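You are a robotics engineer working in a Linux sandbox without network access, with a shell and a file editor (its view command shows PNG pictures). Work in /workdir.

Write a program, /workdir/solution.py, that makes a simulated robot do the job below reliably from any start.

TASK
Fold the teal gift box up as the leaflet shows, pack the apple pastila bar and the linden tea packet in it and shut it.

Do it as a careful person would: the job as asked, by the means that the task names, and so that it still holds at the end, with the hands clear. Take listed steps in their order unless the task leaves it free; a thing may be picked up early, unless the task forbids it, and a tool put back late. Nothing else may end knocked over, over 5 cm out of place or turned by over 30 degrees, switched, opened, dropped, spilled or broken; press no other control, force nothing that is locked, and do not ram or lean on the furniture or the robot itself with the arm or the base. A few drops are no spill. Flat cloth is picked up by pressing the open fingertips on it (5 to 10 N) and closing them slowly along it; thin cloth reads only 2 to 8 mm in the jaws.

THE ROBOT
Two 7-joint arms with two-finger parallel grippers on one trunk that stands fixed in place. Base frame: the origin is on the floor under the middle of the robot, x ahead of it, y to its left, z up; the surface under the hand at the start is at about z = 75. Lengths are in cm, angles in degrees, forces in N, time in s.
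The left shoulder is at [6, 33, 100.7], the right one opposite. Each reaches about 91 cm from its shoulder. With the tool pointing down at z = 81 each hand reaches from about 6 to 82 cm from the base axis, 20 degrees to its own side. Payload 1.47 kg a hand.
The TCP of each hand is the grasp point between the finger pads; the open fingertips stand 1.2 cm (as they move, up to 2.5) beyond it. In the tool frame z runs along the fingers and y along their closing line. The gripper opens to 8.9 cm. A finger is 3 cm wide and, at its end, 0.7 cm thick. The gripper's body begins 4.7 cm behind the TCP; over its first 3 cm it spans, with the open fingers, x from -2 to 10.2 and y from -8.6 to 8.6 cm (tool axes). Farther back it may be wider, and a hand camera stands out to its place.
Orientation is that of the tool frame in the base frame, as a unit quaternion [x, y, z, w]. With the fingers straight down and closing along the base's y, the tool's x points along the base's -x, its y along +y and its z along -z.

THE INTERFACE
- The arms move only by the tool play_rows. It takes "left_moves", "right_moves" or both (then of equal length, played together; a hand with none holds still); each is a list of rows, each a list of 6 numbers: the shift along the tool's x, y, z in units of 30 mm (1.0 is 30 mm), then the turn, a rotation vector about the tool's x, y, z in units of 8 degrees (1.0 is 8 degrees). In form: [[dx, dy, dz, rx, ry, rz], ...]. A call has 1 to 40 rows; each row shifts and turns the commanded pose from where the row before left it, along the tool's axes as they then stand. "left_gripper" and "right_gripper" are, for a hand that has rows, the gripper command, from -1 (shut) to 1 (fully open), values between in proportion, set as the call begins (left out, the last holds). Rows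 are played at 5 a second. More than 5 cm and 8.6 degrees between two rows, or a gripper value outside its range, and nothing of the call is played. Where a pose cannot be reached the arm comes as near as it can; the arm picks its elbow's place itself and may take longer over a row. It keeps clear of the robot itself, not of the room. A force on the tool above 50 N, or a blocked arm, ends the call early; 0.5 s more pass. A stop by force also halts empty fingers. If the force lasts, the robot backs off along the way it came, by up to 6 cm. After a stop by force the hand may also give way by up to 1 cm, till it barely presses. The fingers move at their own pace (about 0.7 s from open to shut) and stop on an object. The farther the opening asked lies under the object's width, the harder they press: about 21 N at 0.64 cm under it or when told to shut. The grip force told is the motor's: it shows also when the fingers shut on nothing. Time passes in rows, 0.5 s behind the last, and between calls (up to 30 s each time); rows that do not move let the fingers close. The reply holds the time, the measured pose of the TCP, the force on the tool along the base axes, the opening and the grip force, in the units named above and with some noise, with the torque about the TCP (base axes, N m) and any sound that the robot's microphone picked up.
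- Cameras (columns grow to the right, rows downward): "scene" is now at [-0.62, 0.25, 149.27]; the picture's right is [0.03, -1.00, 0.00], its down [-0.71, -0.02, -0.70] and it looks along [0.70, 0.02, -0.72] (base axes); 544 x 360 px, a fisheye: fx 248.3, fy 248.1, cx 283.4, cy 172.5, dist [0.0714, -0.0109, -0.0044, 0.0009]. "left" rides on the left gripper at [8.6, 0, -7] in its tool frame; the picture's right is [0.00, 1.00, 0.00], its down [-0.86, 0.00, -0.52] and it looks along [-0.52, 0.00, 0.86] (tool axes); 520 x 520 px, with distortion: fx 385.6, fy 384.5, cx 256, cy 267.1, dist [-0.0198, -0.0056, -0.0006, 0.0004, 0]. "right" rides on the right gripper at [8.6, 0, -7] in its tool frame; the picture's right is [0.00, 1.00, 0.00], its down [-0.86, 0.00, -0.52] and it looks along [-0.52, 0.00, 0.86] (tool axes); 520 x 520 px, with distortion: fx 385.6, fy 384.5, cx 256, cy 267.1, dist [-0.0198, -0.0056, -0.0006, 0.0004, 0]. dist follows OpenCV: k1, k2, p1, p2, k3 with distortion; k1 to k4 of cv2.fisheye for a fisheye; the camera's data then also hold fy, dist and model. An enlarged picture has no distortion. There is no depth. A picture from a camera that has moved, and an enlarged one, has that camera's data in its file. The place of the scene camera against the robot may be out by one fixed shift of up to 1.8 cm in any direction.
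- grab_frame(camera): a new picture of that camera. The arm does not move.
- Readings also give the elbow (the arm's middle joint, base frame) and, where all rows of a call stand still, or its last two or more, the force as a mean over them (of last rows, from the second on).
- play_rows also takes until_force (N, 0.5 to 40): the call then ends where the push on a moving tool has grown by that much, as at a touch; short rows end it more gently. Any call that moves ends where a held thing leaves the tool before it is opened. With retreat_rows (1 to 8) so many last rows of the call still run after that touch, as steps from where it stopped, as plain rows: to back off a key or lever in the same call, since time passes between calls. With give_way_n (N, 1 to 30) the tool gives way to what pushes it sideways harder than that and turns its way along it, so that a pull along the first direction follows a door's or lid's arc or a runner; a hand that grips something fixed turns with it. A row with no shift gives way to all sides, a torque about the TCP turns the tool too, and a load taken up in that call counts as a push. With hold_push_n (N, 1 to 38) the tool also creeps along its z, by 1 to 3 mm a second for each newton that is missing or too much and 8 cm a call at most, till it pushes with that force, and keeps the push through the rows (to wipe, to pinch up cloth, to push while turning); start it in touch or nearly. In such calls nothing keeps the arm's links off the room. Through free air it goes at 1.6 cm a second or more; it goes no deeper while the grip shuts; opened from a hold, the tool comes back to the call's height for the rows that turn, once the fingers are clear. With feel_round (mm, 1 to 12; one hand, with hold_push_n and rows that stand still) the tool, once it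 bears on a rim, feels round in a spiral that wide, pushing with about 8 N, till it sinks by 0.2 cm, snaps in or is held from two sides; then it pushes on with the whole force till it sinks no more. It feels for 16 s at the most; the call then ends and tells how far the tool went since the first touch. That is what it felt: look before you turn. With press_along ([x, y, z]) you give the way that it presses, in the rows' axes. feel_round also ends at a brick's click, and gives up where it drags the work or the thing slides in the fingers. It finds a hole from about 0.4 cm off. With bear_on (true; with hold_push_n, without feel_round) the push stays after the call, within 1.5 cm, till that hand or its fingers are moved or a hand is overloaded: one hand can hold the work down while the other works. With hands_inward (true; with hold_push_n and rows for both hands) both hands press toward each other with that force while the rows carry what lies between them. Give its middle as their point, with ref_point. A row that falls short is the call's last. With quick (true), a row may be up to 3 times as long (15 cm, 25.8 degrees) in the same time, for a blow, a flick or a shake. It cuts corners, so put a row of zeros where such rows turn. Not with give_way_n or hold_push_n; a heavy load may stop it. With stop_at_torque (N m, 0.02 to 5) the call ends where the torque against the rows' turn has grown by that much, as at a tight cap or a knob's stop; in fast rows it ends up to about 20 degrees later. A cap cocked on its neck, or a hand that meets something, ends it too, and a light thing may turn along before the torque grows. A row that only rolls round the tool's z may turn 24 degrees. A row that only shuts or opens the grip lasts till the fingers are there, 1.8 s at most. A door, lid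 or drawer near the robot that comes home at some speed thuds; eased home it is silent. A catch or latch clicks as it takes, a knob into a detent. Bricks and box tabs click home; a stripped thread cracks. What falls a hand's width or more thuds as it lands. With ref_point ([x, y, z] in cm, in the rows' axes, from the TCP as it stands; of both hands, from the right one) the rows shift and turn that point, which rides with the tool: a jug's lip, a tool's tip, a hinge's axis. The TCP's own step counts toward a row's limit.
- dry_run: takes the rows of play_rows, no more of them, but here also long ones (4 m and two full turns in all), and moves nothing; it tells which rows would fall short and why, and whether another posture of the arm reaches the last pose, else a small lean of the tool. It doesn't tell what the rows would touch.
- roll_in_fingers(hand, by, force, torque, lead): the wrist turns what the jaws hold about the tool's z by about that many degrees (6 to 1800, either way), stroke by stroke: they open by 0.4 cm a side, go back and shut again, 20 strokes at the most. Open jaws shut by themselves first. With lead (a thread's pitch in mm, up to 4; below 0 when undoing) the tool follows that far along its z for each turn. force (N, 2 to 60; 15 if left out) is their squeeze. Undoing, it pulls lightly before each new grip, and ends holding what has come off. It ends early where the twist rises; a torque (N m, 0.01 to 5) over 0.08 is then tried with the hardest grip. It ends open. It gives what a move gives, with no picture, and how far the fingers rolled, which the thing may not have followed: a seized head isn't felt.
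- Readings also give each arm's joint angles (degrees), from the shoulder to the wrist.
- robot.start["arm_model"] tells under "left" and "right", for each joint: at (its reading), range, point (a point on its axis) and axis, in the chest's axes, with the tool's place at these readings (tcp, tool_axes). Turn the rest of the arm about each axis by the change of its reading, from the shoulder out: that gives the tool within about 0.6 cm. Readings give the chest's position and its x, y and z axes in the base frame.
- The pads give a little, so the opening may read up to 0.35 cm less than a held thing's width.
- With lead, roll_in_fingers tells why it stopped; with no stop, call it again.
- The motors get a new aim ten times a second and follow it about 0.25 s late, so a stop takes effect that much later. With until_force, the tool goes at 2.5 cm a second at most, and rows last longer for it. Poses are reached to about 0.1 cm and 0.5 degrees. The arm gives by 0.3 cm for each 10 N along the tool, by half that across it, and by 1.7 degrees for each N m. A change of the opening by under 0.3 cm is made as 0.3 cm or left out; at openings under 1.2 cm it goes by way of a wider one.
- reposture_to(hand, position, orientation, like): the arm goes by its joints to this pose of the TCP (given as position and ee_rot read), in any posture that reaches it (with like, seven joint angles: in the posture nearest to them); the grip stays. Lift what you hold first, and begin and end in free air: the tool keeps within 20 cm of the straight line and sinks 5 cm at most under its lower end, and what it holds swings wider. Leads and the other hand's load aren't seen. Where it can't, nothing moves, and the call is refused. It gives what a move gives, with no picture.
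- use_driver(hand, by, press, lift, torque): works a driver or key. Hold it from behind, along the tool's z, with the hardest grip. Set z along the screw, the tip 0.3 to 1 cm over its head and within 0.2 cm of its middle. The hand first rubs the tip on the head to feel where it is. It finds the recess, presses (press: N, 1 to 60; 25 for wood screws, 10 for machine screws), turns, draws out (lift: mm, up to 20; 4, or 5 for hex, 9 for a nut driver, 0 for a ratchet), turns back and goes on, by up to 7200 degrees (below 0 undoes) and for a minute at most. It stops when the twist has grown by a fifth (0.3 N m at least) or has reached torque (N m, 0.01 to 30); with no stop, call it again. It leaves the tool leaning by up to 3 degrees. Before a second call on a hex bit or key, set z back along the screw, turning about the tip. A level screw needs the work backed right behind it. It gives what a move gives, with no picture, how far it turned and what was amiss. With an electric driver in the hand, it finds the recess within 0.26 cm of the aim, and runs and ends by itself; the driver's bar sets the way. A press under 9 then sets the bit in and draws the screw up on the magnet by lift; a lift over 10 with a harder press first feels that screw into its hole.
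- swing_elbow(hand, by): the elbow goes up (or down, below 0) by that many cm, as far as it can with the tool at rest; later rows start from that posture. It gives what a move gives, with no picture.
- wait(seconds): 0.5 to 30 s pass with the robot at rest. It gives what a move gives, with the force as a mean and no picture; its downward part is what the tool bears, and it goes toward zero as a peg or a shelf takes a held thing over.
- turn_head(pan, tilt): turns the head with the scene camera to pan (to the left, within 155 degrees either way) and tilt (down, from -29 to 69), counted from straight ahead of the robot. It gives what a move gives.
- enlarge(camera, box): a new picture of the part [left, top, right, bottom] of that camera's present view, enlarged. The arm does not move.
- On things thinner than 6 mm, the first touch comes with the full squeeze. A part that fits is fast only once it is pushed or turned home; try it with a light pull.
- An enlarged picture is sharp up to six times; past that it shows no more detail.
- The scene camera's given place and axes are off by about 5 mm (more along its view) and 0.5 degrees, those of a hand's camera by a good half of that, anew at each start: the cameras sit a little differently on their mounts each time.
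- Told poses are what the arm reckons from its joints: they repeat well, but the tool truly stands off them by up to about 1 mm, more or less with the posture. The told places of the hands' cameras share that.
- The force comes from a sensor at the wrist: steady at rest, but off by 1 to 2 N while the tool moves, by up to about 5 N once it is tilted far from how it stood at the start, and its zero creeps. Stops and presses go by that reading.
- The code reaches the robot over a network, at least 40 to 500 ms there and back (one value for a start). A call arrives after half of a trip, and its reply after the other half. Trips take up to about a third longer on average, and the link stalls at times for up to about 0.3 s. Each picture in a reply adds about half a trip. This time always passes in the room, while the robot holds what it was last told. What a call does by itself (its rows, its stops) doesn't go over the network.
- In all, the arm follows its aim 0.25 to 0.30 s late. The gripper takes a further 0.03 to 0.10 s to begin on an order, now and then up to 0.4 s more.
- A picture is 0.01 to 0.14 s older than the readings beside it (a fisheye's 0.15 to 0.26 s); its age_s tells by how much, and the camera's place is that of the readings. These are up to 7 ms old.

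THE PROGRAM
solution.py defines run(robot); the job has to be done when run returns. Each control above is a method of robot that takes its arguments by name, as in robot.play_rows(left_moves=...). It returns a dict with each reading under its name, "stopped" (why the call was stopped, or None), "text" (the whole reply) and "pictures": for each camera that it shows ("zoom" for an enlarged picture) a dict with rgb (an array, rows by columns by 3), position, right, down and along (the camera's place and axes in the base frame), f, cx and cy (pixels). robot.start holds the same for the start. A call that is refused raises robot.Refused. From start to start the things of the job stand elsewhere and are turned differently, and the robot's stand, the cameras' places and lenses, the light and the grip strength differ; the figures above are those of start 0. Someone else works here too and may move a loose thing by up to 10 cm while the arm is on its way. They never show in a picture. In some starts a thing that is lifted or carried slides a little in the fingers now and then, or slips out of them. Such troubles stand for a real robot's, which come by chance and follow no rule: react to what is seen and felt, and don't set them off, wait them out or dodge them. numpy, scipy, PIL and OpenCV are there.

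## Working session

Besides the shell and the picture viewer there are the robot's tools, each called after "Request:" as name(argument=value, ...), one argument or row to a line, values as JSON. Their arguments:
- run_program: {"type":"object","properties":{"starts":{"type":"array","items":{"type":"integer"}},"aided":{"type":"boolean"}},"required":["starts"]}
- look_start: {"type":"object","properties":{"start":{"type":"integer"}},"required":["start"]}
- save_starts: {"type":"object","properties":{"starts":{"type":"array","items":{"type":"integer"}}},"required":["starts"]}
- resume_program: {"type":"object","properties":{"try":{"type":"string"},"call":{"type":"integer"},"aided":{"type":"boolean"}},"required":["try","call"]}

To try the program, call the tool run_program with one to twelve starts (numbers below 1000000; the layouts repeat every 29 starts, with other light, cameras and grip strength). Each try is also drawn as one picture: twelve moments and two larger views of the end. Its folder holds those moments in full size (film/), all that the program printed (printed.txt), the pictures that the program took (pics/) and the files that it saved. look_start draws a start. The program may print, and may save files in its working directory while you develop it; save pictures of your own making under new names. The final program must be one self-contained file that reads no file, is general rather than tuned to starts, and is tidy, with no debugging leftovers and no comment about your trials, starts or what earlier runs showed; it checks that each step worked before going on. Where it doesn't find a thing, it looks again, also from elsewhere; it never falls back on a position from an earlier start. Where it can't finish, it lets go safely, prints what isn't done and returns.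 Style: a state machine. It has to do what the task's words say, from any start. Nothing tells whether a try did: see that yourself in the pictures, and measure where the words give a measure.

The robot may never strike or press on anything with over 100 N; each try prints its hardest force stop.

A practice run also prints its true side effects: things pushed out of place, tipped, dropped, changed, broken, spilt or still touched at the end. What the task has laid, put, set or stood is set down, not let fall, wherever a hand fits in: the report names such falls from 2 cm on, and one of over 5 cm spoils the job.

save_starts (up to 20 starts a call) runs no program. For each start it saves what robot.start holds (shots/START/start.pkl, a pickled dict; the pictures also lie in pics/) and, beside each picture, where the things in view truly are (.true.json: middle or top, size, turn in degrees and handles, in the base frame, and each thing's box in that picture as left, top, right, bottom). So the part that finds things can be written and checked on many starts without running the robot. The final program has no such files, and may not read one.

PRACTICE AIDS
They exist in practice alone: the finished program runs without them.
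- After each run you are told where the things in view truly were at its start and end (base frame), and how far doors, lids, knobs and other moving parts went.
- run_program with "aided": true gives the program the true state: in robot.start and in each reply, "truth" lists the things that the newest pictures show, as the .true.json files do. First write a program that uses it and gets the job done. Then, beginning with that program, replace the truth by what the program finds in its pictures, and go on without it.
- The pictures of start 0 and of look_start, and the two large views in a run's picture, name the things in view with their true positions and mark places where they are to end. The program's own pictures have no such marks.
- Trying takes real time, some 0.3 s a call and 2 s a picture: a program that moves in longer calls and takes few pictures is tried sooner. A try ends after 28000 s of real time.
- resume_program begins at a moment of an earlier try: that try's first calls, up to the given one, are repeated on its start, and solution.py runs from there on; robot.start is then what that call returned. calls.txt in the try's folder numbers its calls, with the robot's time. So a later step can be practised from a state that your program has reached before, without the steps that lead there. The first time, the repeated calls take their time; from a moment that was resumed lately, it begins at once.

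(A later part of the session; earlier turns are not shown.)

Request:
run_program(
  starts=[63,65,78,85,57,61,62,69,70,74],
  aided=false,
)

```text
start 63: the program ran to its end; ended at 1415 s after 628 calls; force stops 0; side effects: none; picture: runs/117_start63/film.png
truly, at the start (base frame, cm): teal gift box middle [49.0, -1.4, 75.1], turned -69.0 degrees; apple pastila bar middle [53.2, 32.0, 75.9], turned -88.0 degrees; teal gift box inside top [49.4, -1.3, 75.3], turned -69.0 degrees; linden tea packet middle [51.8, -35.9, 75.9], turned 99.0 degrees; teal gift box left wall top middle [43.3, 13.0, 75.1], turned to 0.0 degrees (shut 90.0, open 0.0); teal gift box left inner wall middle [42.1, 16.2, 75.1], turned to 0.0 degrees (shut 90.0, open 0.0); teal gift box left outer wall middle [44.6, 9.8, 75.1], turned to -0.0 degrees (shut 90.0, open 0.0); teal gift box right front ear middle [45.1, -14.6, 75.1], turned to -0.0 degrees (shut 90.0, open 0.0); teal gift box left back ear middle [52.9, 11.8, 75.1], turned to 0.0 degrees (shut 90.0, open 0.0); teal gift box left front ear middle [37.2, 5.7, 75.1], turned to -0.0 degrees (shut 90.0, open 0.0); teal gift box right outer wall middle [53.4, -12.6, 75.1], turned to -0.0 degrees (shut 90.0, open 0.0); teal gift box right wall top middle [54.7, -15.8, 75.1], turned to 0.0 degrees (shut 90.0, open 0.0); teal gift box front wall middle [41.1, -4.5, 75.1], turned to 0.0 degrees (shut 90.0, open 0.0); teal gift box right inner wall middle [55.9, -19.0, 75.1], turned to 0.0 degrees (shut 90.0, open 0.0); teal gift box left lid wing middle [61.1, 14.1, 75.1], turned to 0.0 degrees (shut 90.0, open 0.0); teal gift box back wall middle [57.0, 1.7, 75.1], turned to -0.0 degrees (shut 90.0, open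 0.0)
truly, at the end (base frame, cm): teal gift box middle [51.7, 1.3, 75.1], turned 91.0 degrees; apple pastila bar middle [63.0, 31.8, 75.9], turned -89.0 degrees; teal gift box inside top [51.3, 1.3, 75.3], turned 91.0 degrees; linden tea packet middle [60.1, -41.0, 75.9], turned 99.0 degrees; scrap tray middle [48.5, 64.5, 76.4], turned -90.0 degrees; teal gift box right lid wing middle [41.5, 11.2, 85.2], turned to 0.4 degrees (shut 90.0, open 0.0); teal gift box right inner wall middle [51.4, 20.2, 75.3], turned to 1.1 degrees (shut 90.0, open 0.0); teal gift box left lid wing middle [41.8, -8.9, 85.2], turned to 0.0 degrees (shut 90.0, open 0.0); teal gift box right wall top middle [51.5, 16.8, 75.2], turned to 1.0 degrees (shut 90.0, open 0.0)
truly, parts that move: teal gift box left wall top turns from 90 (shut) to 0 (open) degrees: 0 at the start, 0 to 69 on the way, 38.6 at the end; teal gift box left inner wall turns from 90 (shut) to 0 (open) degrees: 0 at the start, 0 to 121.1 on the way, 72.5 at the end; teal gift box left outer wall turns from 90 (shut) to 0 (open) degrees: -0 at the start, -0.1 to 90.4 on the way, 51.9 at the end; teal gift box right front ear turns from 90 (shut) to 0 (open) degrees: -0 at the start, -33.7 to 156.9 on the way, 90.1 at the end; teal gift box left back ear turns from 90 (shut) to 0 (open) degrees: 0 at the start, -18.6 to 155.5 on the way, 86.7 at the end; teal gift box left front ear turns from 90 (shut) to 0 (open) degrees: -0 at the start, -33.7 to 155.8 on the way, 89.4 at the end; teal gift box right outer wall turns from 90 (shut) to 0 (open) degrees: -0 at the start, -0.7 to 7.4 on the way, 0.1 at the end; teal gift box right wall top turns from 90 (shut) to 0 (open) degrees: 0 at the start, 0 to 1.3 on the way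, 1 at the end
Trouble in rolling the side walls over into their slots: the side wall's tabs did not click in.
Trouble in rolling the side walls over into their slots: the side wall's tabs did not click in.
Trouble in rolling the side walls over into their slots: the side wall's tabs did not click in.
Trouble in rolling the side walls over into their slots: the side wall's tabs did not click in.
Trouble in rolling the side walls over into their slots: the side wall's tabs did not click in.
Trouble in rolling the side walls over into their slots: the side wall's tabs did not click in.
Not done: rolling the side walls over into their slots, packing the tea and the bar, creasing the lid's wings, shutting the lid, pressing the lid home.

start 65: the program ran to its end; ended at 712 s after 359 calls; force stops 0; side effects: none; picture: runs/117_start65/film.png
truly, at the start (base frame, cm): teal gift box middle [56.1, -5.5, 75.1], turned -53.0 degrees; apple pastila bar middle [56.4, 34.9, 75.9], turned -159.0 degrees; teal gift box inside top [56.4, -5.3, 75.3], turned -53.0 degrees; linden tea packet middle [59.4, -29.3, 75.9], turned -152.0 degrees; teal gift box left inner wall middle [44.7, 9.5, 75.1], turned to 0.0 degrees (shut 90.0, open 0.0); teal gift box left wall top middle [46.7, 6.8, 75.1], turned to 0.0 degrees (shut 90.0, open 0.0); teal gift box left outer wall middle [48.8, 4.0, 75.1], turned to -0.0 degrees (shut 90.0, open 0.0); teal gift box left back ear middle [56.2, 8.2, 75.1], turned to 0.0 degrees (shut 90.0, open 0.0); teal gift box left front ear middle [42.8, -2.0, 75.1], turned to -0.0 degrees (shut 90.0, open 0.0); teal gift box left lid wing middle [63.6, 12.7, 75.1], turned to 0.0 degrees (shut 90.0, open 0.0); teal gift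 box front wall middle [49.3, -10.7, 75.1], turned to 0.0 degrees (shut 90.0, open 0.0); teal gift box back wall middle [62.9, -0.4, 75.1], turned to -0.0 degrees (shut 90.0, open 0.0); teal gift box right front ear middle [56.0, -19.3, 75.1], turned to -0.0 degrees (shut 90.0, open 0.0); teal gift box lid middle [69.6, 4.7, 75.1], turned to -0.0 degrees (shut 90.0, open 0.0); teal gift box tuck flap middle [76.0, 9.6, 75.1], turned to -0.0 degrees (shut 90.0, open 0.0); teal gift box right outer wall middle [63.4, -15.1, 75.1], turned to -0.0 degrees (shut 90.0, open 0.0)
truly, at the end (base frame, cm): teal gift box middle [51.8, -0.1, 75.1], turned 87.0 degrees; apple pastila bar middle [51.5, 0.0, 78.0], turned -93.0 degrees; teal gift box inside top [51.4, -0.1, 75.3], turned 87.0 degrees; linden tea packet middle [51.5, 0.1, 76.2], turned 177.0 degrees; scrap tray middle [53.5, 69.5, 76.4], turned -90.0 degrees
truly, parts that move: teal gift box left inner wall turns from 90 (shut) to 0 (open) degrees: 0 at the start, 0 to 110.3 on the way, 91.1 at the end; teal gift box left wall top turns from 90 (shut) to 0 (open) degrees: 0 at the start, 0 to 98.7 on the way, 88.2 at the end; teal gift box left outer wall turns from 90 (shut) to 0 (open) degrees: -0 at the start, -0 to 90.4 on the way, 89.6 at the end; teal gift box left back ear turns from 90 (shut) to 0 (open) degrees: 0 at the start, -16.6 to 154.8 on the way, 89.5 at the end; teal gift box left front ear turns from 90 (shut) to 0 (open) degrees: -0 at the start, -34.3 to 157.6 on the way, 89.5 at the end; teal gift box left lid wing turns from 90 (shut) to 0 (open) degrees: 0 at the start, 0 to 172 on the way, 103.3 at the end; teal gift box front wall turns from 90 (shut) to 0 (open) degrees: 0 at the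 start, 0 to 150 on the way, 89.2 at the end; teal gift box back wall turns from 90 (shut) to 0 (open) degrees: -0 at the start, -0.2 to 142.4 on the way, 91.2 at the end
The box is folded, packed and shut.

start 78: the program ran to its end; ended at 730 s after 365 calls; force stops 0; side effects: none; picture: runs/117_start78/film.png
truly, at the start (base frame, cm): teal gift box middle [53.0, -4.6, 75.1], turned -23.0 degrees; apple pastila bar middle [57.8, 32.5, 75.9], turned 8.0 degrees; teal gift box inside top [53.2, -4.2, 75.3], turned -23.0 degrees; linden tea packet middle [52.7, -27.6, 75.9], turned 111.0 degrees; teal gift box left lid wing middle [50.5, 15.0, 75.1], turned to 0.0 degrees (shut 90.0, open 0.0); teal gift box left back ear middle [46.3, 7.4, 75.1], turned to 0.0 degrees (shut 90.0, open 0.0); teal gift box left wall top middle [38.8, 1.5, 75.1], turned to -0.0 degrees (shut 90.0, open 0.0); teal gift box left inner wall middle [35.6, 2.8, 75.1], turned to -0.0 degrees (shut 90.0, open 0.0); teal gift box front wall middle [49.7, -12.4, 75.1], turned to 0.0 degrees (shut 90.0, open 0.0); teal gift box left outer wall middle [42.0, 0.1, 75.1], turned to -0.0 degrees (shut 90.0, open 0.0); teal gift box left front ear middle [39.7, -8.0, 75.1], turned to -0.0 degrees (shut 90.0, open 0.0); teal gift box lid middle [59.7, 11.0, 75.1], turned to -0.0 degrees (shut 90.0, open 0.0); teal gift box back wall middle [56.4, 3.3, 75.1], turned to -0.0 degrees (shut 90.0, open 0.0); teal gift box tuck flap middle [62.8, 18.4, 75.1], turned to -0.0 degrees (shut 90.0, open 0.0); teal gift box right front ear middle [59.7, -16.6, 75.1], turned to -0.0 degrees (shut 90.0, open 0.0); teal gift box right outer wall middle [64.1, -9.3, 75.1], turned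 to -0.0 degrees (shut 90.0, open 0.0)
truly, at the end (base frame, cm): teal gift box middle [50.0, 0.4, 75.1], turned 89.0 degrees; apple pastila bar middle [49.7, 0.4, 78.0], turned 90.0 degrees; teal gift box inside top [49.6, 0.4, 75.3], turned 89.0 degrees; linden tea packet middle [49.9, 0.4, 76.2], turned 180.0 degrees; scrap tray middle [53.5, 69.5, 76.4], turned -90.0 degrees
truly, parts that move: teal gift box left lid wing turns from 90 (shut) to 0 (open) degrees: 0 at the start, 0 to 172 on the way, 103.2 at the end; teal gift box left back ear turns from 90 (shut) to 0 (open) degrees: 0 at the start, -17.4 to 157.6 on the way, 89.5 at the end; teal gift box left wall top turns from 90 (shut) to 0 (open) degrees: -0 at the start, -0 to 98.5 on the way, 89 at the end; teal gift box left inner wall turns from 90 (shut) to 0 (open) degrees: -0 at the start, -0 to 109.9 on the way, 90.3 at the end; teal gift box front wall turns from 90 (shut) to 0 (open) degrees: 0 at the start, 0 to 149.2 on the way, 89.2 at the end; teal gift box left outer wall turns from 90 (shut) to 0 (open) degrees: -0 at the start, -0.1 to 90.5 on the way, 89.6 at the end; teal gift box left front ear turns from 90 (shut) to 0 (open) degrees: -0 at the start, -30.7 to 155.9 on the way, 89.5 at the end; teal gift box lid turns from 90 (shut) to 0 (open) degrees: -0 at the start, -58.2 to 91.3 on the way, 91.3 at the end
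Trouble in making room round the box: the left hand does not hold the apple pastila bar.
The box is folded, packed and shut.

start 85: the program ran to its end; ended at 754 s after 390 calls; force stops 0; side effects: none; picture: runs/117_start85/film.png
truly, at the start (base frame, cm): teal gift box middle [53.0, -8.0, 75.1], turned -76.0 degrees; apple pastila bar middle [63.1, 27.8, 75.9], turned 127.0 degrees; teal gift box inside top [53.3, -7.9, 75.3], turned -76.0 degrees; linden tea packet middle [58.9, -42.9, 75.9], turned 94.0 degrees; teal gift box right front ear middle [47.3, -20.5, 75.1], turned to -0.0 degrees (shut 90.0, open 0.0); scrap tray middle [58.5, 59.5, 76.4], turned -90.0 degrees; teal gift box front wall middle [44.7, -10.0, 75.1], turned to 0.0 degrees (shut 90.0, open 0.0); teal gift box right outer wall middle [55.8, -19.7, 75.1], turned to -0.0 degrees (shut 90.0, open 0.0); teal gift box right wall top middle [56.6, -23.1, 75.1], turned to 0.0 degrees (shut 90.0, open 0.0); teal gift box right inner wall middle [57.4, -26.4, 75.1], turned to 0.0 degrees (shut 90.0, open 0.0); teal gift box left front ear middle [42.2, 0.6, 75.1], turned to -0.0 degrees (shut 90.0, open 0.0); teal gift box right back ear middle [63.7, -16.6, 75.1], turned to 0.0 degrees (shut 90.0, open 0.0); teal gift box back wall middle [61.3, -6.0, 75.1], turned to -0.0 degrees (shut 90.0, open 0.0); teal gift box left outer wall middle [50.1, 3.7, 75.1], turned to -0.0 degrees (shut 90.0, open 0.0)
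truly, at the end (base frame, cm): teal gift box middle [51.5, 0.2, 75.1], turned 89.0 degrees; apple pastila bar middle [51.1, 0.3, 78.0], turned -91.0 degrees; teal gift box inside top [51.1, 0.2, 75.3], turned 89.0 degrees; linden tea packet middle [51.0, 0.3, 76.2], turned 179.0 degrees; scrap tray middle [58.5, 59.5, 76.4], turned -90.0 degrees
truly, parts that move: teal gift box right front ear turns from 90 (shut) to 0 (open) degrees: -0 at the start, -31.2 to 160 on the way, 89.5 at the end; teal gift box front wall turns from 90 (shut) to 0 (open) degrees: 0 at the start, 0 to 149.3 on the way, 89.2 at the end; teal gift box right outer wall turns from 90 (shut) to 0 (open) degrees: -0 at the start, -0 to 90.4 on the way, 89.6 at the end; teal gift box right wall top turns from 90 (shut) to 0 (open) degrees: 0 at the start, 0 to 99 on the way, 93.2 at the end; teal gift box right inner wall turns from 90 (shut) to 0 (open) degrees: 0 at the start, 0 to 109.8 on the way, 86.1 at the end; teal gift box left front ear turns from 90 (shut) to 0 (open) degrees: -0 at the start, -31.2 to 155.5 on the way, 89.5 at the end; teal gift box right back ear turns from 90 (shut) to 0 (open) degrees: 0 at the start, -25.5 to 155.4 on the way, 89.5 at the end; teal gift box back wall turns from 90 (shut) to 0 (open) degrees: -0 at the start, -0.1 to 145.6 on the way, 91.2 at the end
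Trouble in raising the front wall: the front wall's edge does not come up.
The box is folded, packed and shut.

start 57: the program ran to its end; ended at 749 s after 348 calls; force stops 0; side effects: none; picture: runs/117_start57/film.png
truly, at the start (base frame, cm): teal gift box middle [58.9, -0.2, 75.1], turned -104.0 degrees; apple pastila bar middle [67.5, 35.2, 75.9], turned -166.0 degrees; teal gift box inside top [59.3, -0.3, 75.3], turned -104.0 degrees; linden tea packet middle [63.0, -25.9, 75.9], turned -98.0 degrees; teal gift box right front ear middle [48.1, -8.7, 75.1], turned to -0.0 degrees (shut 90.0, open 0.0); teal gift box right wall top middle [55.1, -15.2, 75.1], turned to 0.0 degrees (shut 90.0, open 0.0); teal gift box right inner wall middle [54.3, -18.6, 75.1], turned to 0.0 degrees (shut 90.0, open 0.0); teal gift box right outer wall middle [56.0, -11.9, 75.1], turned to -0.0 degrees (shut 90.0, open 0.0); teal gift box front wall middle [50.7, 1.9, 75.1], turned to 0.0 degrees (shut 90.0, open 0.0); teal gift box right back ear middle [64.4, -12.8, 75.1], turned to 0.0 degrees (shut 90.0, open 0.0); teal gift box back wall middle [67.2, -2.3, 75.1], turned to -0.0 degrees (shut 90.0, open 0.0); teal gift box left front ear middle [53.4, 12.4, 75.1], turned to -0.0 degrees (shut 90.0, open 0.0); teal gift box right lid wing middle [72.9, -14.1, 75.1], turned to 0.0 degrees (shut 90.0, open 0.0); teal gift box left outer wall middle [61.9, 11.4, 75.1], turned to -0.0 degrees (shut 90.0, open 0.0); scrap tray middle [63.5, 74.5, 76.4], turned -90.0 degrees; teal gift box lid middle [75.4, -4.4, 75.1], turned to -0.0 degrees (shut 90.0, open 0.0)
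truly, at the end (base frame, cm): teal gift box middle [56.7, 0.5, 75.1], turned 90.0 degrees; apple pastila bar middle [56.5, 0.6, 78.0], turned -91.0 degrees; teal gift box inside top [56.3, 0.5, 75.3], turned 90.0 degrees; linden tea packet middle [56.5, 0.6, 76.2], turned 180.0 degrees
truly, parts that move: teal gift box right front ear turns from 90 (shut) to 0 (open) degrees: -0 at the start, -34.9 to 156 on the way, 89.5 at the end; teal gift box right wall top turns from 90 (shut) to 0 (open) degrees: 0 at the start, 0 to 98.8 on the way, 89.3 at the end; teal gift box right inner wall turns from 90 (shut) to 0 (open) degrees: 0 at the start, 0 to 109.1 on the way, 90.1 at the end; teal gift box right outer wall turns from 90 (shut) to 0 (open) degrees: -0 at the start, -0.1 to 90.4 on the way, 89.6 at the end; teal gift box front wall turns from 90 (shut) to 0 (open) degrees: 0 at the start, 0 to 150.2 on the way, 89.2 at the end; teal gift box right back ear turns from 90 (shut) to 0 (open) degrees: 0 at the start, -24.7 to 155.6 on the way, 89.5 at the end; teal gift box back wall turns from 90 (shut) to 0 (open) degrees: -0 at the start, -0.1 to 145.4 on the way, 91.2 at the end; teal gift box left front ear turns from 90 (shut) to 0 (open) degrees: -0 at the start, -34.9 to 159.8 on the way, 89.5 at the end
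The box is folded, packed and shut.

start 61: the program ran to its end; ended at 707 s after 357 calls; force stops 0; side effects: none; picture: runs/117_start61/film.png
truly, at the start (base frame, cm): teal gift box middle [54.1, 4.0, 75.1], turned -125.0 degrees; apple pastila bar middle [58.9, 39.7, 75.9], turned 145.0 degrees; teal gift box inside top [54.5, 3.8, 75.3], turned -125.0 degrees; linden tea packet middle [57.8, -24.5, 75.9], turned -124.0 degrees; teal gift box left front ear middle [53.6, 17.8, 75.1], turned to -0.0 degrees (shut 90.0, open 0.0); teal gift box front wall middle [47.2, 9.0, 75.1], turned to 0.0 degrees (shut 90.0, open 0.0); teal gift box right front ear middle [41.0, 0.0, 75.1], turned to -0.0 degrees (shut 90.0, open 0.0); teal gift box left outer wall middle [61.1, 13.8, 75.1], turned to -0.0 degrees (shut 90.0, open 0.0); teal gift box left wall top middle [63.1, 16.7, 75.1], turned to 0.0 degrees (shut 90.0, open 0.0); teal gift box left inner wall middle [65.1, 19.5, 75.1], turned to 0.0 degrees (shut 90.0, open 0.0); teal gift box right outer wall middle [47.2, -5.8, 75.1], turned to -0.0 degrees (shut 90.0, open 0.0); teal gift box left back ear middle [67.3, 8.1, 75.1], turned to 0.0 degrees (shut 90.0, open 0.0); teal gift box back wall middle [61.1, -0.9, 75.1], turned to -0.0 degrees (shut 90.0, open 0.0); teal gift box right wall top middle [45.2, -8.6, 75.1], turned to 0.0 degrees (shut 90.0, open 0.0); teal gift box right inner wall middle [43.2, -11.4, 75.1], turned to 0.0 degrees (shut 90.0, open 0.0); teal gift box right back ear middle [54.7, -9.7, 75.1], turned to 0.0 degrees (shut 90.0, open 0.0)
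truly, at the end (base frame, cm): teal gift box middle [51.9, -0.2, 75.1], turned 90.0 degrees; apple pastila bar middle [51.7, -0.2, 78.0], turned -90.0 degrees; teal gift box inside top [51.5, -0.2, 75.3], turned 90.0 degrees; linden tea packet middle [52.0, -0.3, 76.2], turned -180.0 degrees; scrap tray middle [53.5, 69.5, 76.4], turned -90.0 degrees
truly, parts that move: teal gift box left front ear turns from 90 (shut) to 0 (open) degrees: -0 at the start, -36.1 to 159.2 on the way, 89.5 at the end; teal gift box front wall turns from 90 (shut) to 0 (open) degrees: 0 at the start, 0 to 150.4 on the way, 89.2 at the end; teal gift box right front ear turns from 90 (shut) to 0 (open) degrees: -0 at the start, -36.1 to 156.5 on the way, 89.5 at the end; teal gift box left outer wall turns from 90 (shut) to 0 (open) degrees: -0 at the start, -0 to 90.4 on the way, 89.6 at the end; teal gift box left wall top turns from 90 (shut) to 0 (open) degrees: 0 at the start, 0 to 98.8 on the way, 93 at the end; teal gift box left inner wall turns from 90 (shut) to 0 (open) degrees: 0 at the start, 0 to 109.4 on the way, 86.4 at the end; teal gift box right outer wall turns from 90 (shut) to 0 (open) degrees: -0 at the start, -0 to 90.5 on the way, 89.6 at the end; teal gift box left back ear turns from 90 (shut) to 0 (open) degrees: 0 at the start, -13 to 153 on the way, 89.5 at the end
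The box is folded, packed and shut.

start 62: the program ran to its end; ended at 754 s after 358 calls; force stops 0; side effects: none; picture: runs/117_start62/film.png
truly, at the start (base frame, cm): teal gift box middle [58.7, 4.4, 75.1], turned -74.0 degrees; apple pastila bar middle [59.5, 35.0, 75.9], turned 89.0 degrees; teal gift box inside top [59.0, 4.5, 75.3], turned -74.0 degrees; linden tea packet middle [57.8, -28.2, 75.9], turned -129.0 degrees; teal gift box left inner wall middle [53.5, 22.6, 75.1], turned to 0.0 degrees (shut 90.0, open 0.0); teal gift box left wall top middle [54.5, 19.3, 75.1], turned to 0.0 degrees (shut 90.0, open 0.0); teal gift box left outer wall middle [55.4, 15.9, 75.1], turned to -0.0 degrees (shut 90.0, open 0.0); teal gift box left back ear middle [63.8, 17.1, 75.1], turned to 0.0 degrees (shut 90.0, open 0.0); teal gift box left front ear middle [47.6, 12.6, 75.1], turned to -0.0 degrees (shut 90.0, open 0.0); teal gift box left lid wing middle [72.3, 18.6, 75.1], turned to 0.0 degrees (shut 90.0, open 0.0); teal gift box right front ear middle [53.5, -8.4, 75.1], turned to -0.0 degrees (shut 90.0, open 0.0); teal gift box back wall middle [66.9, 6.7, 75.1], turned to -0.0 degrees (shut 90.0, open 0.0); teal gift box front wall middle [50.5, 2.1, 75.1], turned to 0.0 degrees (shut 90.0, open 0.0); teal gift box lid middle [75.0, 9.0, 75.1], turned to -0.0 degrees (shut 90.0, open 0.0); teal gift box right outer wall middle [61.9, -7.2, 75.1], turned to -0.0 degrees (shut 90.0, open 0.0); teal gift box right wall top middle [62.9, -10.5, 75.1], turned to 0.0 degrees (shut 90.0, open 0.0)
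truly, at the end (base frame, cm): teal gift box middle [50.9, 0.3, 75.1], turned 87.0 degrees; apple pastila bar middle [50.5, 0.4, 78.0], turned 87.0 degrees; teal gift box inside top [50.5, 0.3, 75.3], turned 87.0 degrees; linden tea packet middle [50.5, 0.4, 76.2], turned 177.0 degrees; scrap tray middle [58.5, 69.5, 76.4], turned -90.0 degrees
truly, parts that move: teal gift box left inner wall turns from 90 (shut) to 0 (open) degrees: 0 at the start, 0 to 109.5 on the way, 90.7 at the end; teal gift box left wall top turns from 90 (shut) to 0 (open) degrees: 0 at the start, 0 to 98.3 on the way, 88.6 at the end; teal gift box left outer wall turns from 90 (shut) to 0 (open) degrees: -0 at the start, -0.3 to 90.4 on the way, 89.6 at the end; teal gift box left back ear turns from 90 (shut) to 0 (open) degrees: 0 at the start, -17.1 to 156.4 on the way, 89.5 at the end; teal gift box left front ear turns from 90 (shut) to 0 (open) degrees: -0 at the start, -30.3 to 152.5 on the way, 89.5 at the end; teal gift box left lid wing turns from 90 (shut) to 0 (open) degrees: 0 at the start, -0.2 to 172 on the way, 103.3 at the end; teal gift box right front ear turns from 90 (shut) to 0 (open) degrees: -0 at the start, -30.3 to 158.6 on the way, 89.5 at the end; teal gift box back wall turns from 90 (shut) to 0 (open) degrees: -0 at the start, -0.1 to 142.6 on the way, 91.2 at the end
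The box is folded, packed and shut.

start 69: the program ran to its end; ended at 743 s after 360 calls; force stops 0; side effects: none; picture: runs/117_start69/film.png
truly, at the start (base frame, cm): teal gift box middle [54.6, 3.7, 75.1], turned -119.0 degrees; apple pastila bar middle [55.4, 41.7, 75.9], turned 71.0 degrees; teal gift box inside top [54.9, 3.5, 75.3], turned -119.0 degrees; linden tea packet middle [54.3, -22.6, 75.9], turned -148.0 degrees; teal gift box right inner wall middle [45.6, -12.9, 75.1], turned to 0.0 degrees (shut 90.0, open 0.0); teal gift box right wall top middle [47.2, -9.9, 75.1], turned to 0.0 degrees (shut 90.0, open 0.0); teal gift box right outer wall middle [48.9, -6.8, 75.1], turned to -0.0 degrees (shut 90.0, open 0.0); teal gift box right front ear middle [42.0, -1.8, 75.1], turned to -0.0 degrees (shut 90.0, open 0.0); teal gift box left front ear middle [52.4, 17.3, 75.1], turned to -0.0 degrees (shut 90.0, open 0.0); teal gift box right back ear middle [56.8, -9.9, 75.1], turned to 0.0 degrees (shut 90.0, open 0.0); teal gift box front wall middle [47.1, 7.8, 75.1], turned to 0.0 degrees (shut 90.0, open 0.0); teal gift box left wall top middle [62.0, 17.3, 75.1], turned to 0.0 degrees (shut 90.0, open 0.0); teal gift box left outer wall middle [60.3, 14.3, 75.1], turned to -0.0 degrees (shut 90.0, open 0.0); teal gift box left inner wall middle [63.6, 20.3, 75.1], turned to 0.0 degrees (shut 90.0, open 0.0); teal gift box right lid wing middle [64.7, -13.2, 75.1], turned to 0.0 degrees (shut 90.0, open 0.0); teal gift box back wall middle [62.1, -0.4, 75.1], turned to -0.0 degrees (shut 90.0, open 0.0)
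truly, at the end (base frame, cm): teal gift box middle [51.5, 0.1, 75.1], turned 87.0 degrees; apple pastila bar middle [51.5, 0.3, 78.0], turned 87.0 degrees; teal gift box inside top [51.1, 0.2, 75.3], turned 87.0 degrees; linden tea packet middle [51.5, 0.2, 76.2], turned 177.0 degrees
truly, parts that move: teal gift box right inner wall turns from 90 (shut) to 0 (open) degrees: 0 at the start, 0 to 109 on the way, 89.9 at the end; teal gift box right wall top turns from 90 (shut) to 0 (open) degrees: 0 at the start, 0 to 98.2 on the way, 89.4 at the end; teal gift box right outer wall turns from 90 (shut) to 0 (open) degrees: -0 at the start, -1.7 to 90.5 on the way, 89.6 at the end; teal gift box right front ear turns from 90 (shut) to 0 (open) degrees: -0 at the start, -35 to 157.2 on the way, 89.5 at the end; teal gift box left front ear turns from 90 (shut) to 0 (open) degrees: -0 at the start, -35 to 156.8 on the way, 89.5 at the end; teal gift box right back ear turns from 90 (shut) to 0 (open) degrees: 0 at the start, -22.5 to 154.3 on the way, 89.5 at the end; teal gift box front wall turns from 90 (shut) to 0 (open) degrees: 0 at the start, 0 to 150.2 on the way, 89.2 at the end; teal gift box left wall top turns from 90 (shut) to 0 (open) degrees: 0 at the start, 0 to 99 on the way, 93.1 at the end
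The box is folded, packed and shut.

start 70: the program ran to its end; ended at 819 s after 391 calls; force stops 0; side effects: none; picture: runs/117_start70/film.png
truly, at the start (base frame, cm): teal gift box middle [60.7, 7.2, 75.1], turned -123.0 degrees; apple pastila bar middle [67.4, 42.7, 75.9], turned 148.0 degrees; teal gift box inside top [61.0, 7.0, 75.3], turned -123.0 degrees; linden tea packet middle [64.8, -23.1, 75.9], turned 59.0 degrees
truly, at the end (base frame, cm): teal gift box middle [55.0, -0.1, 75.1], turned 87.0 degrees; apple pastila bar middle [54.9, -0.1, 78.0], turned -93.0 degrees; teal gift box inside top [54.6, -0.1, 75.3], turned 87.0 degrees; linden tea packet middle [55.1, -0.1, 76.2], turned -3.0 degrees
truly, parts that move: teal gift box left outer wall turns from 90 (shut) to 0 (open) degrees: -0 at the start, -0 to 90.4 on the way, 89.6 at the end; teal gift box left wall top turns from 90 (shut) to 0 (open) degrees: 0 at the start, 0 to 99 on the way, 93 at the end; teal gift box left front ear turns from 90 (shut) to 0 (open) degrees: -0 at the start, -30.9 to 155.8 on the way, 89.5 at the end; teal gift box left inner wall turns from 90 (shut) to 0 (open) degrees: 0 at the start, 0 to 109.5 on the way, 86.3 at the end; teal gift box left back ear turns from 90 (shut) to 0 (open) degrees: 0 at the start, -12.1 to 151 on the way, 89.5 at the end; teal gift box front wall turns from 90 (shut) to 0 (open) degrees: 0 at the start, 0 to 149.3 on the way, 89.2 at the end; teal gift box back wall turns from 90 (shut) to 0 (open) degrees: -0 at the start, -0.1 to 140.7 on the way, 91.2 at the end; teal gift box left lid wing turns from 90 (shut) to 0 (open) degrees: 0 at the start, -0.1 to 172 on the way, 103.3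 at the end
Trouble in raising the front wall: the edge of the front wall was not felt.
The box is folded, packed and shut.

start 74: the program ran to its end; ended at 762 s after 358 calls; force stops 0; side effects: none; picture: runs/117_start74/film.png
truly, at the start (base frame, cm): teal gift box middle [55.1, -9.2, 75.1], turned -34.0 degrees; apple pastila bar middle [57.6, 23.3, 75.9], turned 153.0 degrees; teal gift box inside top [55.3, -8.9, 75.3], turned -34.0 degrees; linden tea packet middle [55.4, -37.7, 75.9], turned -153.0 degrees; scrap tray middle [53.5, 59.5, 76.4], turned -90.0 degrees; teal gift box right front ear middle [59.4, -22.3, 75.1], turned to -0.0 degrees (shut 90.0, open 0.0); teal gift box front wall middle [50.3, -16.3, 75.1], turned to 0.0 degrees (shut 90.0, open 0.0); teal gift box right outer wall middle [65.0, -15.9, 75.1], turned to -0.0 degrees (shut 90.0, open 0.0); teal gift box right wall top middle [67.9, -17.9, 75.1], turned to 0.0 degrees (shut 90.0, open 0.0); teal gift box right inner wall middle [70.8, -19.8, 75.1], turned to 0.0 degrees (shut 90.0, open 0.0); teal gift box left front ear middle [41.3, -10.1, 75.1], turned to -0.0 degrees (shut 90.0, open 0.0); teal gift box right back ear middle [68.8, -8.3, 75.1], turned to 0.0 degrees (shut 90.0, open 0.0); teal gift box back wall middle [59.8, -2.1, 75.1], turned to -0.0 degrees (shut 90.0, open 0.0); teal gift box left outer wall middle [45.1, -2.5, 75.1], turned to -0.0 degrees (shut 90.0, open 0.0); teal gift box left wall top middle [42.2, -0.6, 75.1], turned to 0.0 degrees (shut 90.0, open 0.0); hand seamer leaflet middle [80.9, 82.5, 88.3], turned -90.0 degrees
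truly, at the end (base frame, cm): teal gift box middle [51.9, -0.5, 75.1], turned 89.0 degrees; apple pastila bar middle [51.6, -0.4, 78.0], turned -92.0 degrees; teal gift box inside top [51.5, -0.5, 75.3], turned 89.0 degrees; linden tea packet middle [51.5, -0.4, 76.2], turned 179.0 degrees; scrap tray middle [53.5, 59.5, 76.4], turned -90.0 degrees
truly, parts that move: teal gift box right front ear turns from 90 (shut) to 0 (open) degrees: -0 at the start, -32.1 to 155.3 on the way, 89.5 at the end; teal gift box front wall turns from 90 (shut) to 0 (open) degrees: 0 at the start, 0 to 149.6 on the way, 89.2 at the end; teal gift box right outer wall turns from 90 (shut) to 0 (open) degrees: -0 at the start, -0 to 90.4 on the way, 89.6 at the end; teal gift box right wall top turns from 90 (shut) to 0 (open) degrees: 0 at the start, 0 to 99.1 on the way, 93 at the end; teal gift box right inner wall turns from 90 (shut) to 0 (open) degrees: 0 at the start, 0 to 109.5 on the way, 86.3 at the end; teal gift box left front ear turns from 90 (shut) to 0 (open) degrees: -0 at the start, -32.1 to 153.5 on the way, 89.5 at the end; teal gift box right back ear turns from 90 (shut) to 0 (open) degrees: 0 at the start, -21.1 to 161.9 on the way, 89.5 at the end; teal gift box back wall turns from 90 (shut) to 0 (open) degrees: -0 at the start, -0.1 to 144 on the way, 91.2 at the end
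The box is folded, packed and shut.
```

View /workdir/runs/117_start63/film.png

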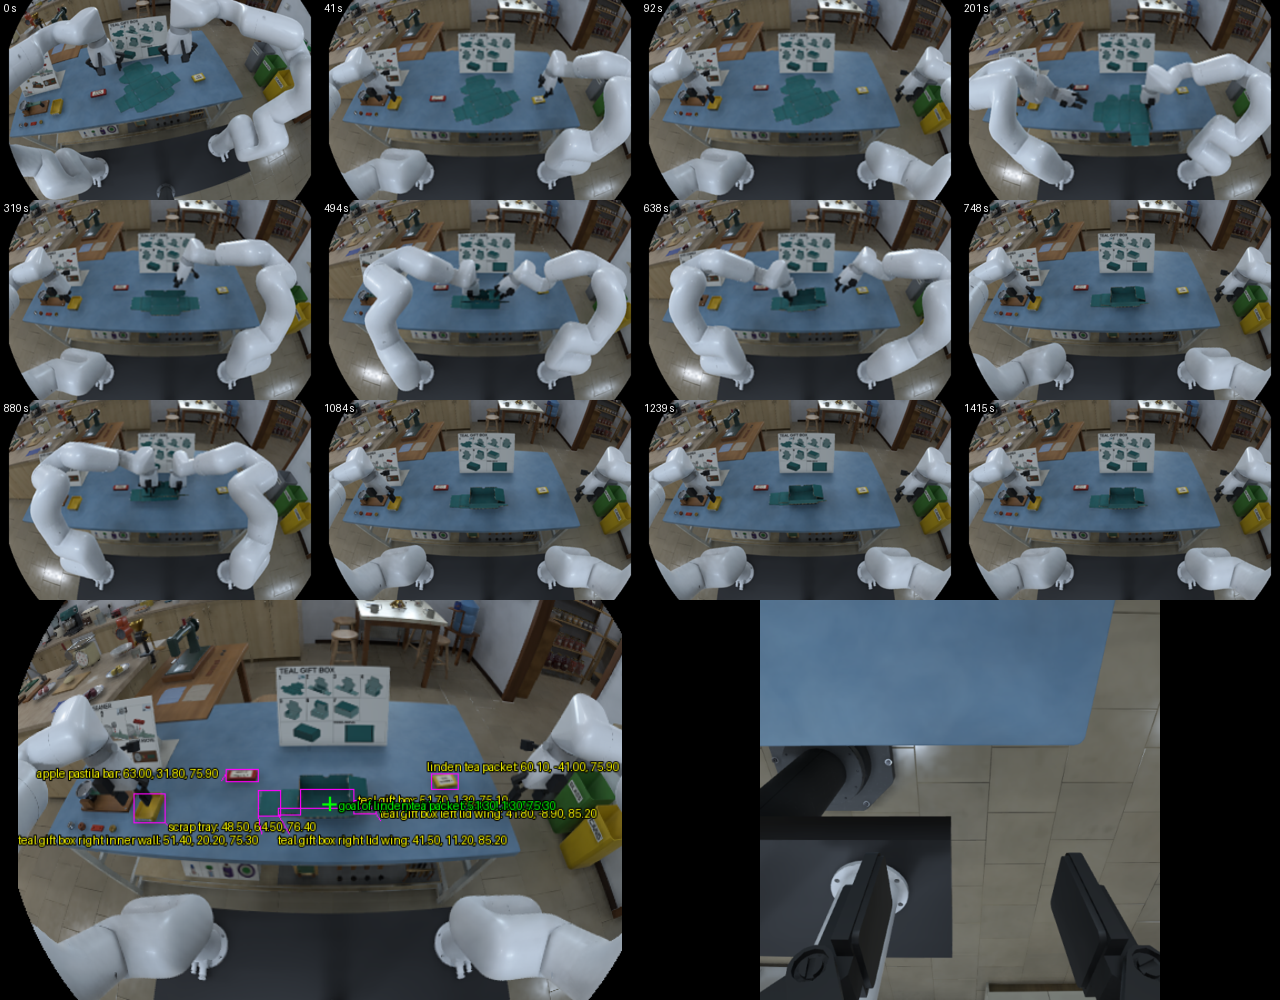

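```bash
cd /workdir && cp solution.py dev/solution_117.py && rm -rf dev/src_117 && cp -r src dev/src_117 && ls runs/117_start63 && sed -n 130,260p runs/117_start63/calls.txt | cut -c1-200
```

```text
calls.txt
film
film.png
pics
printed.txt
solution.py
130 328.4 s enlarge
131 330.2 s play_rows
132 333.5 s play_rows
133 335.9 s play_rows
134 339.7 s play_rows
135 343.7 s wait
136 346.7 s play_rows
137 349.2 s play_rows
138 352.4 s play_rows
139 356.3 s play_rows
140 360.3 s wait
141 363.3 s play_rows
142 365.0 s play_rows
143 367.4 s play_rows
144 369.5 s play_rows
145 370.0 s enlarge
146 374.2 s play_rows
147 374.8 s enlarge
148 379.0 s play_rows
149 381.3 s play_rows
150 382.7 s play_rows
151 383.2 s enlarge
152 385.0 s play_rows
153 388.8 s play_rows
154 391.4 s play_rows
155 395.2 s play_rows
156 399.3 s wait
157 402.3 s play_rows
158 404.0 s play_rows
159 406.5 s play_rows
160 410.4 s play_rows
161 414.4 s wait
162 417.4 s play_rows
163 419.1 s play_rows
164 421.8 s play_rows
165 423.8 s play_rows
166 424.3 s enlarge
167 426.6 s play_rows
168 430.2 s play_rows
169 430.7 s enlarge
170 434.9 s play_rows
171 437.1 s play_rows
172 438.5 s play_rows
173 439.9 s play_rows
174 441.4 s play_rows
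175 442.8 s play_rows
176 444.2 s play_rows
177 445.6 s play_rows
178 447.1 s play_rows
179 449.6 s play_rows
180 451.6 s play_rows
181 452.9 s play_rows
182 453.4 s enlarge
183 457.7 s play_rows
184 460.0 s play_rows
185 460.5 s enlarge
186 462.7 s play_rows
187 464.7 s play_rows
188 466.9 s play_rows
189 468.5 s play_rows
190 472.4 s play_rows
191 475.7 s play_rows
192 478.7 s play_rows
193 480.6 s play_rows
194 483.1 s play_rows
195 488.2 s play_rows
196 489.7 s play_rows
197 491.1 s play_rows
198 492.5 s play_rows
199 494.0 s play_rows
200 495.4 s play_rows
201 496.9 s play_rows
202 501.3 s play_rows
203 504.3 s play_rows
204 506.5 s play_rows
205 508.7 s play_rows
206 511.0 s play_rows
207 513.0 s play_rows
208 515.4 s play_rows
209 516.9 s play_rows
210 519.7 s play_rows
211 521.5 s play_rows
212 523.3 s play_rows
213 524.6 s play_rows
214 528.2 s play_rows
215 529.9 s play_rows
216 531.9 s play_rows
217 533.2 s play_rows
218 536.9 s play_rows
219 538.6 s play_rows
220 540.8 s play_rows
221 542.0 s play_rows
222 545.7 s play_rows
223 547.3 s play_rows
224 549.6 s play_rows
225 551.6 s play_rows
226 553.0 s play_rows
227 557.1 s play_rows
228 559.1 s swing_elbow
229 561.3 s play_rows
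230 563.4 s play_rows
231 565.2 s play_rows
232 568.8 s play_rows
233 569.3 s enlarge
234 570.9 s enlarge
235 571.8 s grab_frame
236 572.5 s enlarge
237 573.4 s grab_frame
238 578.0 s play_rows
239 578.5 s enlarge
240 582.8 s play_rows
241 585.0 s play_rows
242 585.6 s enlarge
243 587.9 s play_rows
244 590.2 s play_rows
245 592.2 s play_rows
246 596.3 s play_rows
247 596.8 s enlarge
248 600.1 s play_rows
249 604.3 s play_rows
250 604.8 s enlarge
251 609.9 s play_rows
252 612.1 s play_rows
253 613.6 s play_rows
254 615.0 s play_rows
255 616.5 s play_rows
256 617.9 s play_rows
257 619.4 s play_rows
258 620.9 s play_rows
259 622.2 s play_rows
260 624.8 s play_rows
```

```bash
cd /workdir && python3 - <<'E'
import glob
from PIL import Image
ims=[]
for s in (65,78,85,57,61,62,69,70,74):
    f=sorted(glob.glob(f'runs/117_start{s}/pics/*zoom*.png'))[-1]
    print(f)
    im=Image.open(f).convert('RGB'); ims.append(im.resize((420,int(420*im.height/im.width))))
h=max(i.height for i in ims)
M=Image.new('RGB',(1260,3*h))
for k,i in enumerate(ims): M.paste(i,(420*(k%3),h*(k//3)))
M.save('pics/m.png')
E
ls runs/117_start63/pics | grep png | head -80; ls runs/117_start63/film; cat dev/recal.py; cat dev/shim.py
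```

```text
runs/117_start65/pics/405_zoom.png
runs/117_start78/pics/412_zoom.png
runs/117_start85/pics/441_zoom.png
runs/117_start57/pics/394_zoom.png
runs/117_start61/pics/403_zoom.png
runs/117_start62/pics/407_zoom.png
runs/117_start69/pics/407_zoom.png
runs/117_start70/pics/441_zoom.png
runs/117_start74/pics/407_zoom.png
000_left.png
000_right.png
000_scene.png
005_scene.png
006_zoom.png
007_zoom.png
010_right.png
013_right.png
016_right.png
018_zoom.png
019_scene.png
020_zoom.png
021_zoom.png
022_scene.png
024_right.png
038_zoom.png
039_scene.png
041_left.png
055_zoom.png
057_zoom.png
061_zoom.png
082_zoom.png
093_zoom.png
095_zoom.png
103_zoom.png
106_zoom.png
110_zoom.png
114_zoom.png
127_zoom.png
141_zoom.png
144_zoom.png
147_zoom.png
155_zoom.png
158_zoom.png
162_zoom.png
179_zoom.png
181_zoom.png
186_zoom.png
203_zoom.png
206_zoom.png
220_zoom.png
223_zoom.png
275_zoom.png
276_zoom.png
277_scene.png
278_zoom.png
279_scene.png
281_zoom.png
284_zoom.png
289_zoom.png
293_zoom.png
306_zoom.png
309_zoom.png
362_zoom.png
363_zoom.png
365_scene.png
366_zoom.png
367_scene.png
370_zoom.png
384_zoom.png
388_zoom.png
440_zoom.png
441_zoom.png
442_scene.png
443_zoom.png
444_scene.png
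446_zoom.png
449_zoom.png
454_zoom.png
457_zoom.png
471_zoom.png
474_zoom.png
526_zoom.png
527_zoom.png
528_scene.png
529_zoom.png
530_scene.png
533_zoom.png
546_zoom.png
549_zoom.png
00_0s.png
01_41s.png
02_92s.png
03_201s.png
04_319s.png
05_494s.png
06_638s.png
07_748s.png
08_880s.png
09_1084s.png
10_1239s.png
11_1415s.png
import sys,json,glob; sys.path.insert(0,'/workdir/dev')
from shim import *
from PIL import Image
def pic(run,name):
    f=f'/workdir/runs/{run}/pics/{name}'; d=json.load(open(f+'.json')); d['rgb']=np.array(Image.open(f+'.png').convert('RGB')); return d
def recal(run):
    names=sorted(os.path.basename(f)[:-4] for f in glob.glob(f'/workdir/runs/{run}/pics/*.png'))[3:]
    e=Eyes(None); scene=View(pic(run,names[0])); g=match_box(scene,e.box,range(0,360,4),40)
    g=fit([View(pic(run,names[1]))],g,{"x":3,"y":3,"yaw":5,**e.doubts},(2.5,1.5,1,.6,.4))
    g=fit([View(pic(run,names[2]))],g,{"x":.7,"y":.7,"yaw":2,**e.doubts})
    hand=names[3].split('_')[1]; views=[View(pic(run,n),hand) for n in names[3:6]]; head=View(pic(run,names[6]))
    loose,reaches={"x":3,"y":3,"yaw":3},(3,2,1,.5)
    by_head,state=fit([head],g,loose,reaches),fit(views,g,loose,reaches)
    for key,error in zip("xy",LENS_ERRORS["scene"]): state[error]+=state[key]-by_head[key]
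    spread={**loose,"z":.5,**dict(zip(LENS_ERRORS["scene"],[1.5]*3+[.5]*3)),**dict.fromkeys(LENS_ERRORS[hand],.3)}
    return fit([*views,head],state,spread,(1,.6,.4,.3,.3,.3))
def est(run,name,guess,folds,slack=8,shapes=()):
    e=Eyes(None); e.doubts={}; e.zoom_on=lambda *a: View(pic(run,name)); return _estimate(e,guess,folds,slack,shapes)
import shim; _estimate=shim._estimate
def show(st): return {short(k) if k in NAMES else k:round(float(v),2) for k,v in st.items() if (k in NAMES and abs(v)>.01) or k in('x','y','z','yaw')}
"""dev wrapper: logs truth, numbers calls, pickles the job at each state"""
import glob,pickle,sys,os,time
SRC=''.join(open(f).read() for f in sorted(glob.glob('/workdir/src/?_*.py')))
exec(compile(SRC,'main.py','exec'))
np.set_printoptions(precision=2,suppress=True,linewidth=220)
NAMES={'front':'front wall','back':'back wall','lid':'lid','tuck':'tuck flap'}
for s_,n_ in((1,'right'),(-1,'left')):
    for k_,v_ in(('front ear','front ear'),('back ear','back ear'),('outer','outer wall'),('top','wall top'),('inner','inner wall'),('wing','lid wing')): NAMES[k_,s_]=n_+' '+v_
def short(k): return {'floor':'tilt','front':'F','back':'B','lid':'lid','tuck':'T'}[k] if isinstance(k,str) else ('R' if k[1]>0 else 'L')+''.join(w[0] for w in k[0].split())
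class Proxy:
    def __init__(s,robot,n=0):
        s.r=robot; s.n=n; s.Refused=robot.Refused; s.truth={}; s.seen=[]; s.pics=[]
        s.start=dict(robot.start)
        if 'arm_model' not in s.start: s.start['arm_model']=pickle.load(open('/workdir/shots/5/start.pkl','rb'))['arm_model']
        s.note(s.start)
    def note(s,r):
        T=r.get('truth') or []
        if r.get('pictures'):
            s.seen=[t['name'].replace('teal gift box ','') for t in T]; s.truth.update(zip(s.seen,T))
        if r.get('stopped') and 'as was asked' not in r['text']: print(f'[{s.n} stop: {r["stopped"][11:70] if "left the tool" not in r["stopped"] else "left tool"}]',end=' ')
        for l in r['text'].split('\n'):
            if 'out of reach' in l: print(f'[{s.n} {l[:16]}{l[56:150]}]',end=' ')
        if r.get('heard'): print(f'[{s.n} heard {r["heard"]}]',end=' ')
    def __getattr__(s,k):
        def f(**a):
            s.n+=1; r=getattr(s.r,k)(**a); s.note(r); s.last=r; return r
        return f
    def state(s):
        if 'teal gift box' not in s.seen: return None
        b=s.truth['teal gift box']; c=np.array(b['centre'][:2]); yaw=b['yaw']; A=[(0,0)]; P=[c]
        for n,l in {'front wall':(0,-5.4),'back wall':(0,5.4),'right outer wall':(8.83,0),'left outer wall':(-8.83,0)}.items():
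            if n in s.seen: A.append(l); P.append(s.truth[n]['pivot'][:2])
        if len(A)>2:
            A=np.array(A,float); P=np.array(P); a=A-A.mean(0); p=P-P.mean(0)
            y2=np.degrees(np.arctan2((a[:,0]*p[:,1]-a[:,1]*p[:,0]).sum(),(a*p).sum())); yaw+=np.clip(wrap(y2-yaw),-.5,.5)
            c=P.mean(0)-spin(UP,yaw)[:2,:2]@A.mean(0)
        return {'x':c[0],'y':c[1],'yaw':yaw,'tilt':b['tilt'],**{k:s.truth[n]['now'] for k,n in NAMES.items() if n in s.seen}}
class Stop(Exception): pass
_estimate=Eyes.estimate
def estimate(s,guess,folds,slack=8,shapes=()):
    px=s.arms.robot; st,ag,v=r=_estimate(s,guess,folds,slack,shapes)
    if not isinstance(px,Proxy): return r
    T=px.state(); Dev.looks.append((px.n,dict(px.last['pictures']['zoom']),dict(guess),(folds,slack),dict(st),T))
    if T:
        e=spin(UP,T['yaw'])[:2,:2].T@[st['x']-T['x'],st['y']-T['y']]; ey=wrap(st['yaw']-T['yaw'])
        out=[f"{short(k)}{st[k]:.0f}/{T[k]:.0f}" for k in NAMES if k in T and (abs(st[k]-T[k])>(3.5 if k in folds else 14))]
        if T['tilt']>1 or st['floor']: out.append(f"tilt{st['floor']:.1f}/{T['tilt']}")
        if np.abs(e).max()>.28 or abs(ey)>.9: out.append(f"e{e[0]:.2f},{e[1]:.2f},{ey:.1f}")
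        if apart(st,guess)>1: out.append(f"moved{apart(st,guess):.1f}")
        if out or ag<.6: print(f"<{px.n} a{ag:.2f}",*out,end='> ')
    else: print(f"<{px.n} a{ag:.2f}",*[f"{short(k)}{st[k]:.0f}" for k in folds],end='> ')
    return r
Eyes.estimate=estimate
class Dev(Job):
    stop=None; looks=[]; extra=[]; cheat=False
    def enter(s,state):
        px=s.arms.robot; s.arms.robot=None; s.arms.reading={k:v for k,v in s.arms.reading.items() if k not in('pictures','truth')}
        pickle.dump((state,px.n,s.__dict__),open(f'job_{px.n:03d}_{state}.pkl','wb')); s.arms.robot=px
        print(f'\n#{px.n} {state} F{s.box["front"]:.0f} B{s.box["back"]:.0f} L{s.box["lid"]:.0f}:',end=' ',flush=True)
        if state==s.stop: raise Stop
        return super().enter(state)
    def look(s,folds=None,slack=8):
        v=super().look(folds,slack)
        for k,a in (folds or {}).items():
            if k[0]=='back ear' and a==89: s.eyes.from_hand(HAND[k[1]]); Dev.extra.append((s.arms.robot.n,'ear',k,s.arms.robot.last['pictures'][HAND[k[1]]],s.arms.pose(HAND[k[1]]),dict(s.box)))
        return v
    def true_packet(s,p):
        px=s.arms.robot
        for n in px.seen:
            if p.name==n: return px.truth[n]
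    def slide_in_fingers(s,hand):
        d=super().slide_in_fingers(hand); p=s.held[hand]; t=s.true_packet(p); pos,ax=s.arms.pose(hand)
        Dev.extra.append((s.arms.robot.n,'hand',p.name,s.arms.robot.last['pictures'][hand],(pos,ax),dict(s.box),t))
        print(f'slide {d:.2f}',*([((np.array(t['centre'])-pos)@ax).round(2),t.get('tilt')] if t else []),end=' '); return d
    def lies_in_box(s,p):
        r=super().lies_in_box(p); t=s.true_packet(p)
        print(f'{p.colour} at',s.in_box(p.place).round(1),*(['true',s.in_box(np.array(t['centre'])).round(1),t.get('tilt')] if t else []),r,end=' '); return r
    def check_grip(s,hand,least,most,thing):
        if thing[:6]=='folded': print(f"w{s.arms.width(hand)}",end=' ')
        super().check_grip(hand,least,most,thing)
    def peek(s,tag='',hands=()):
        rims=np.concatenate(outlines(s.box)); s.eyes.zoom((rims.min(0)+rims.max(0))/2,25); T=s.arms.robot.state()
        if T:
            e=spin(UP,T['yaw'])[:2,:2].T@[T['x']-s.box['x'],T['y']-s.box['y']]
            print(f"({tag} d{e[0]:.1f},{e[1]:.1f},{wrap(T['yaw']-s.box['yaw']):.0f}",*[f"{short(k)}{T[k]:.0f}" for k in [*NAMES] if k in T and abs(T[k])>1.5 and (len(s.locked)<2 or k in('lid','tuck',('wing',1),('wing',-1)))],f"t{T['tilt']}"*(T['tilt']>0),*[f"{h[0]}{s.force(h).round(0)}" for h in hands],end=') ')
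def dev_run(robot,resume=None,stop=None,cls=Dev,cheat=False):
    open('main.py','w').write(SRC); t0=time.time(); cls.stop=stop; cls.cheat=cheat
    px=Proxy(robot); job=cls(px); state='survey'
    if resume:
        class U(pickle.Unpickler):
            def find_class(s,m,n): return globals()[n] if n in('Arms','Eyes','Chain','View','Packet') else super().find_class(m,n)
        state,px.n,job.__dict__=U(open(glob.glob('/workdir/runs/'+resume)[0],'rb')).load(); job.arms.robot=px
    try: job.run(state)
    except Stop: pass
    finally: pickle.dump(Dev.looks,open('looks.pkl','wb')); pickle.dump(Dev.extra,open('extra.pkl','wb')); print(f'real {time.time()-t0:.0f}s')
    return job
def dev_job(robot,resume,n,cls=Dev):
    px=Proxy(robot); job=cls(px)
    class U(pickle.Unpickler):
        def find_class(s,m,n): return globals()[n] if n in('Arms','Eyes','Chain','View','Packet') else super().find_class(m,n)
    _,_,job.__dict__=U(open(glob.glob('/workdir/runs/'+resume)[0],'rb')).load(); job.arms.robot=px; px.n=n
    job.arms.call('wait',seconds=.5); job.arms.aim={h:job.arms.pose(h) for h in SIDE}
    job.peek('start'); T=px.state(); job.box.update({k:v for k,v in T.items() if k!='tilt'}); return job
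```

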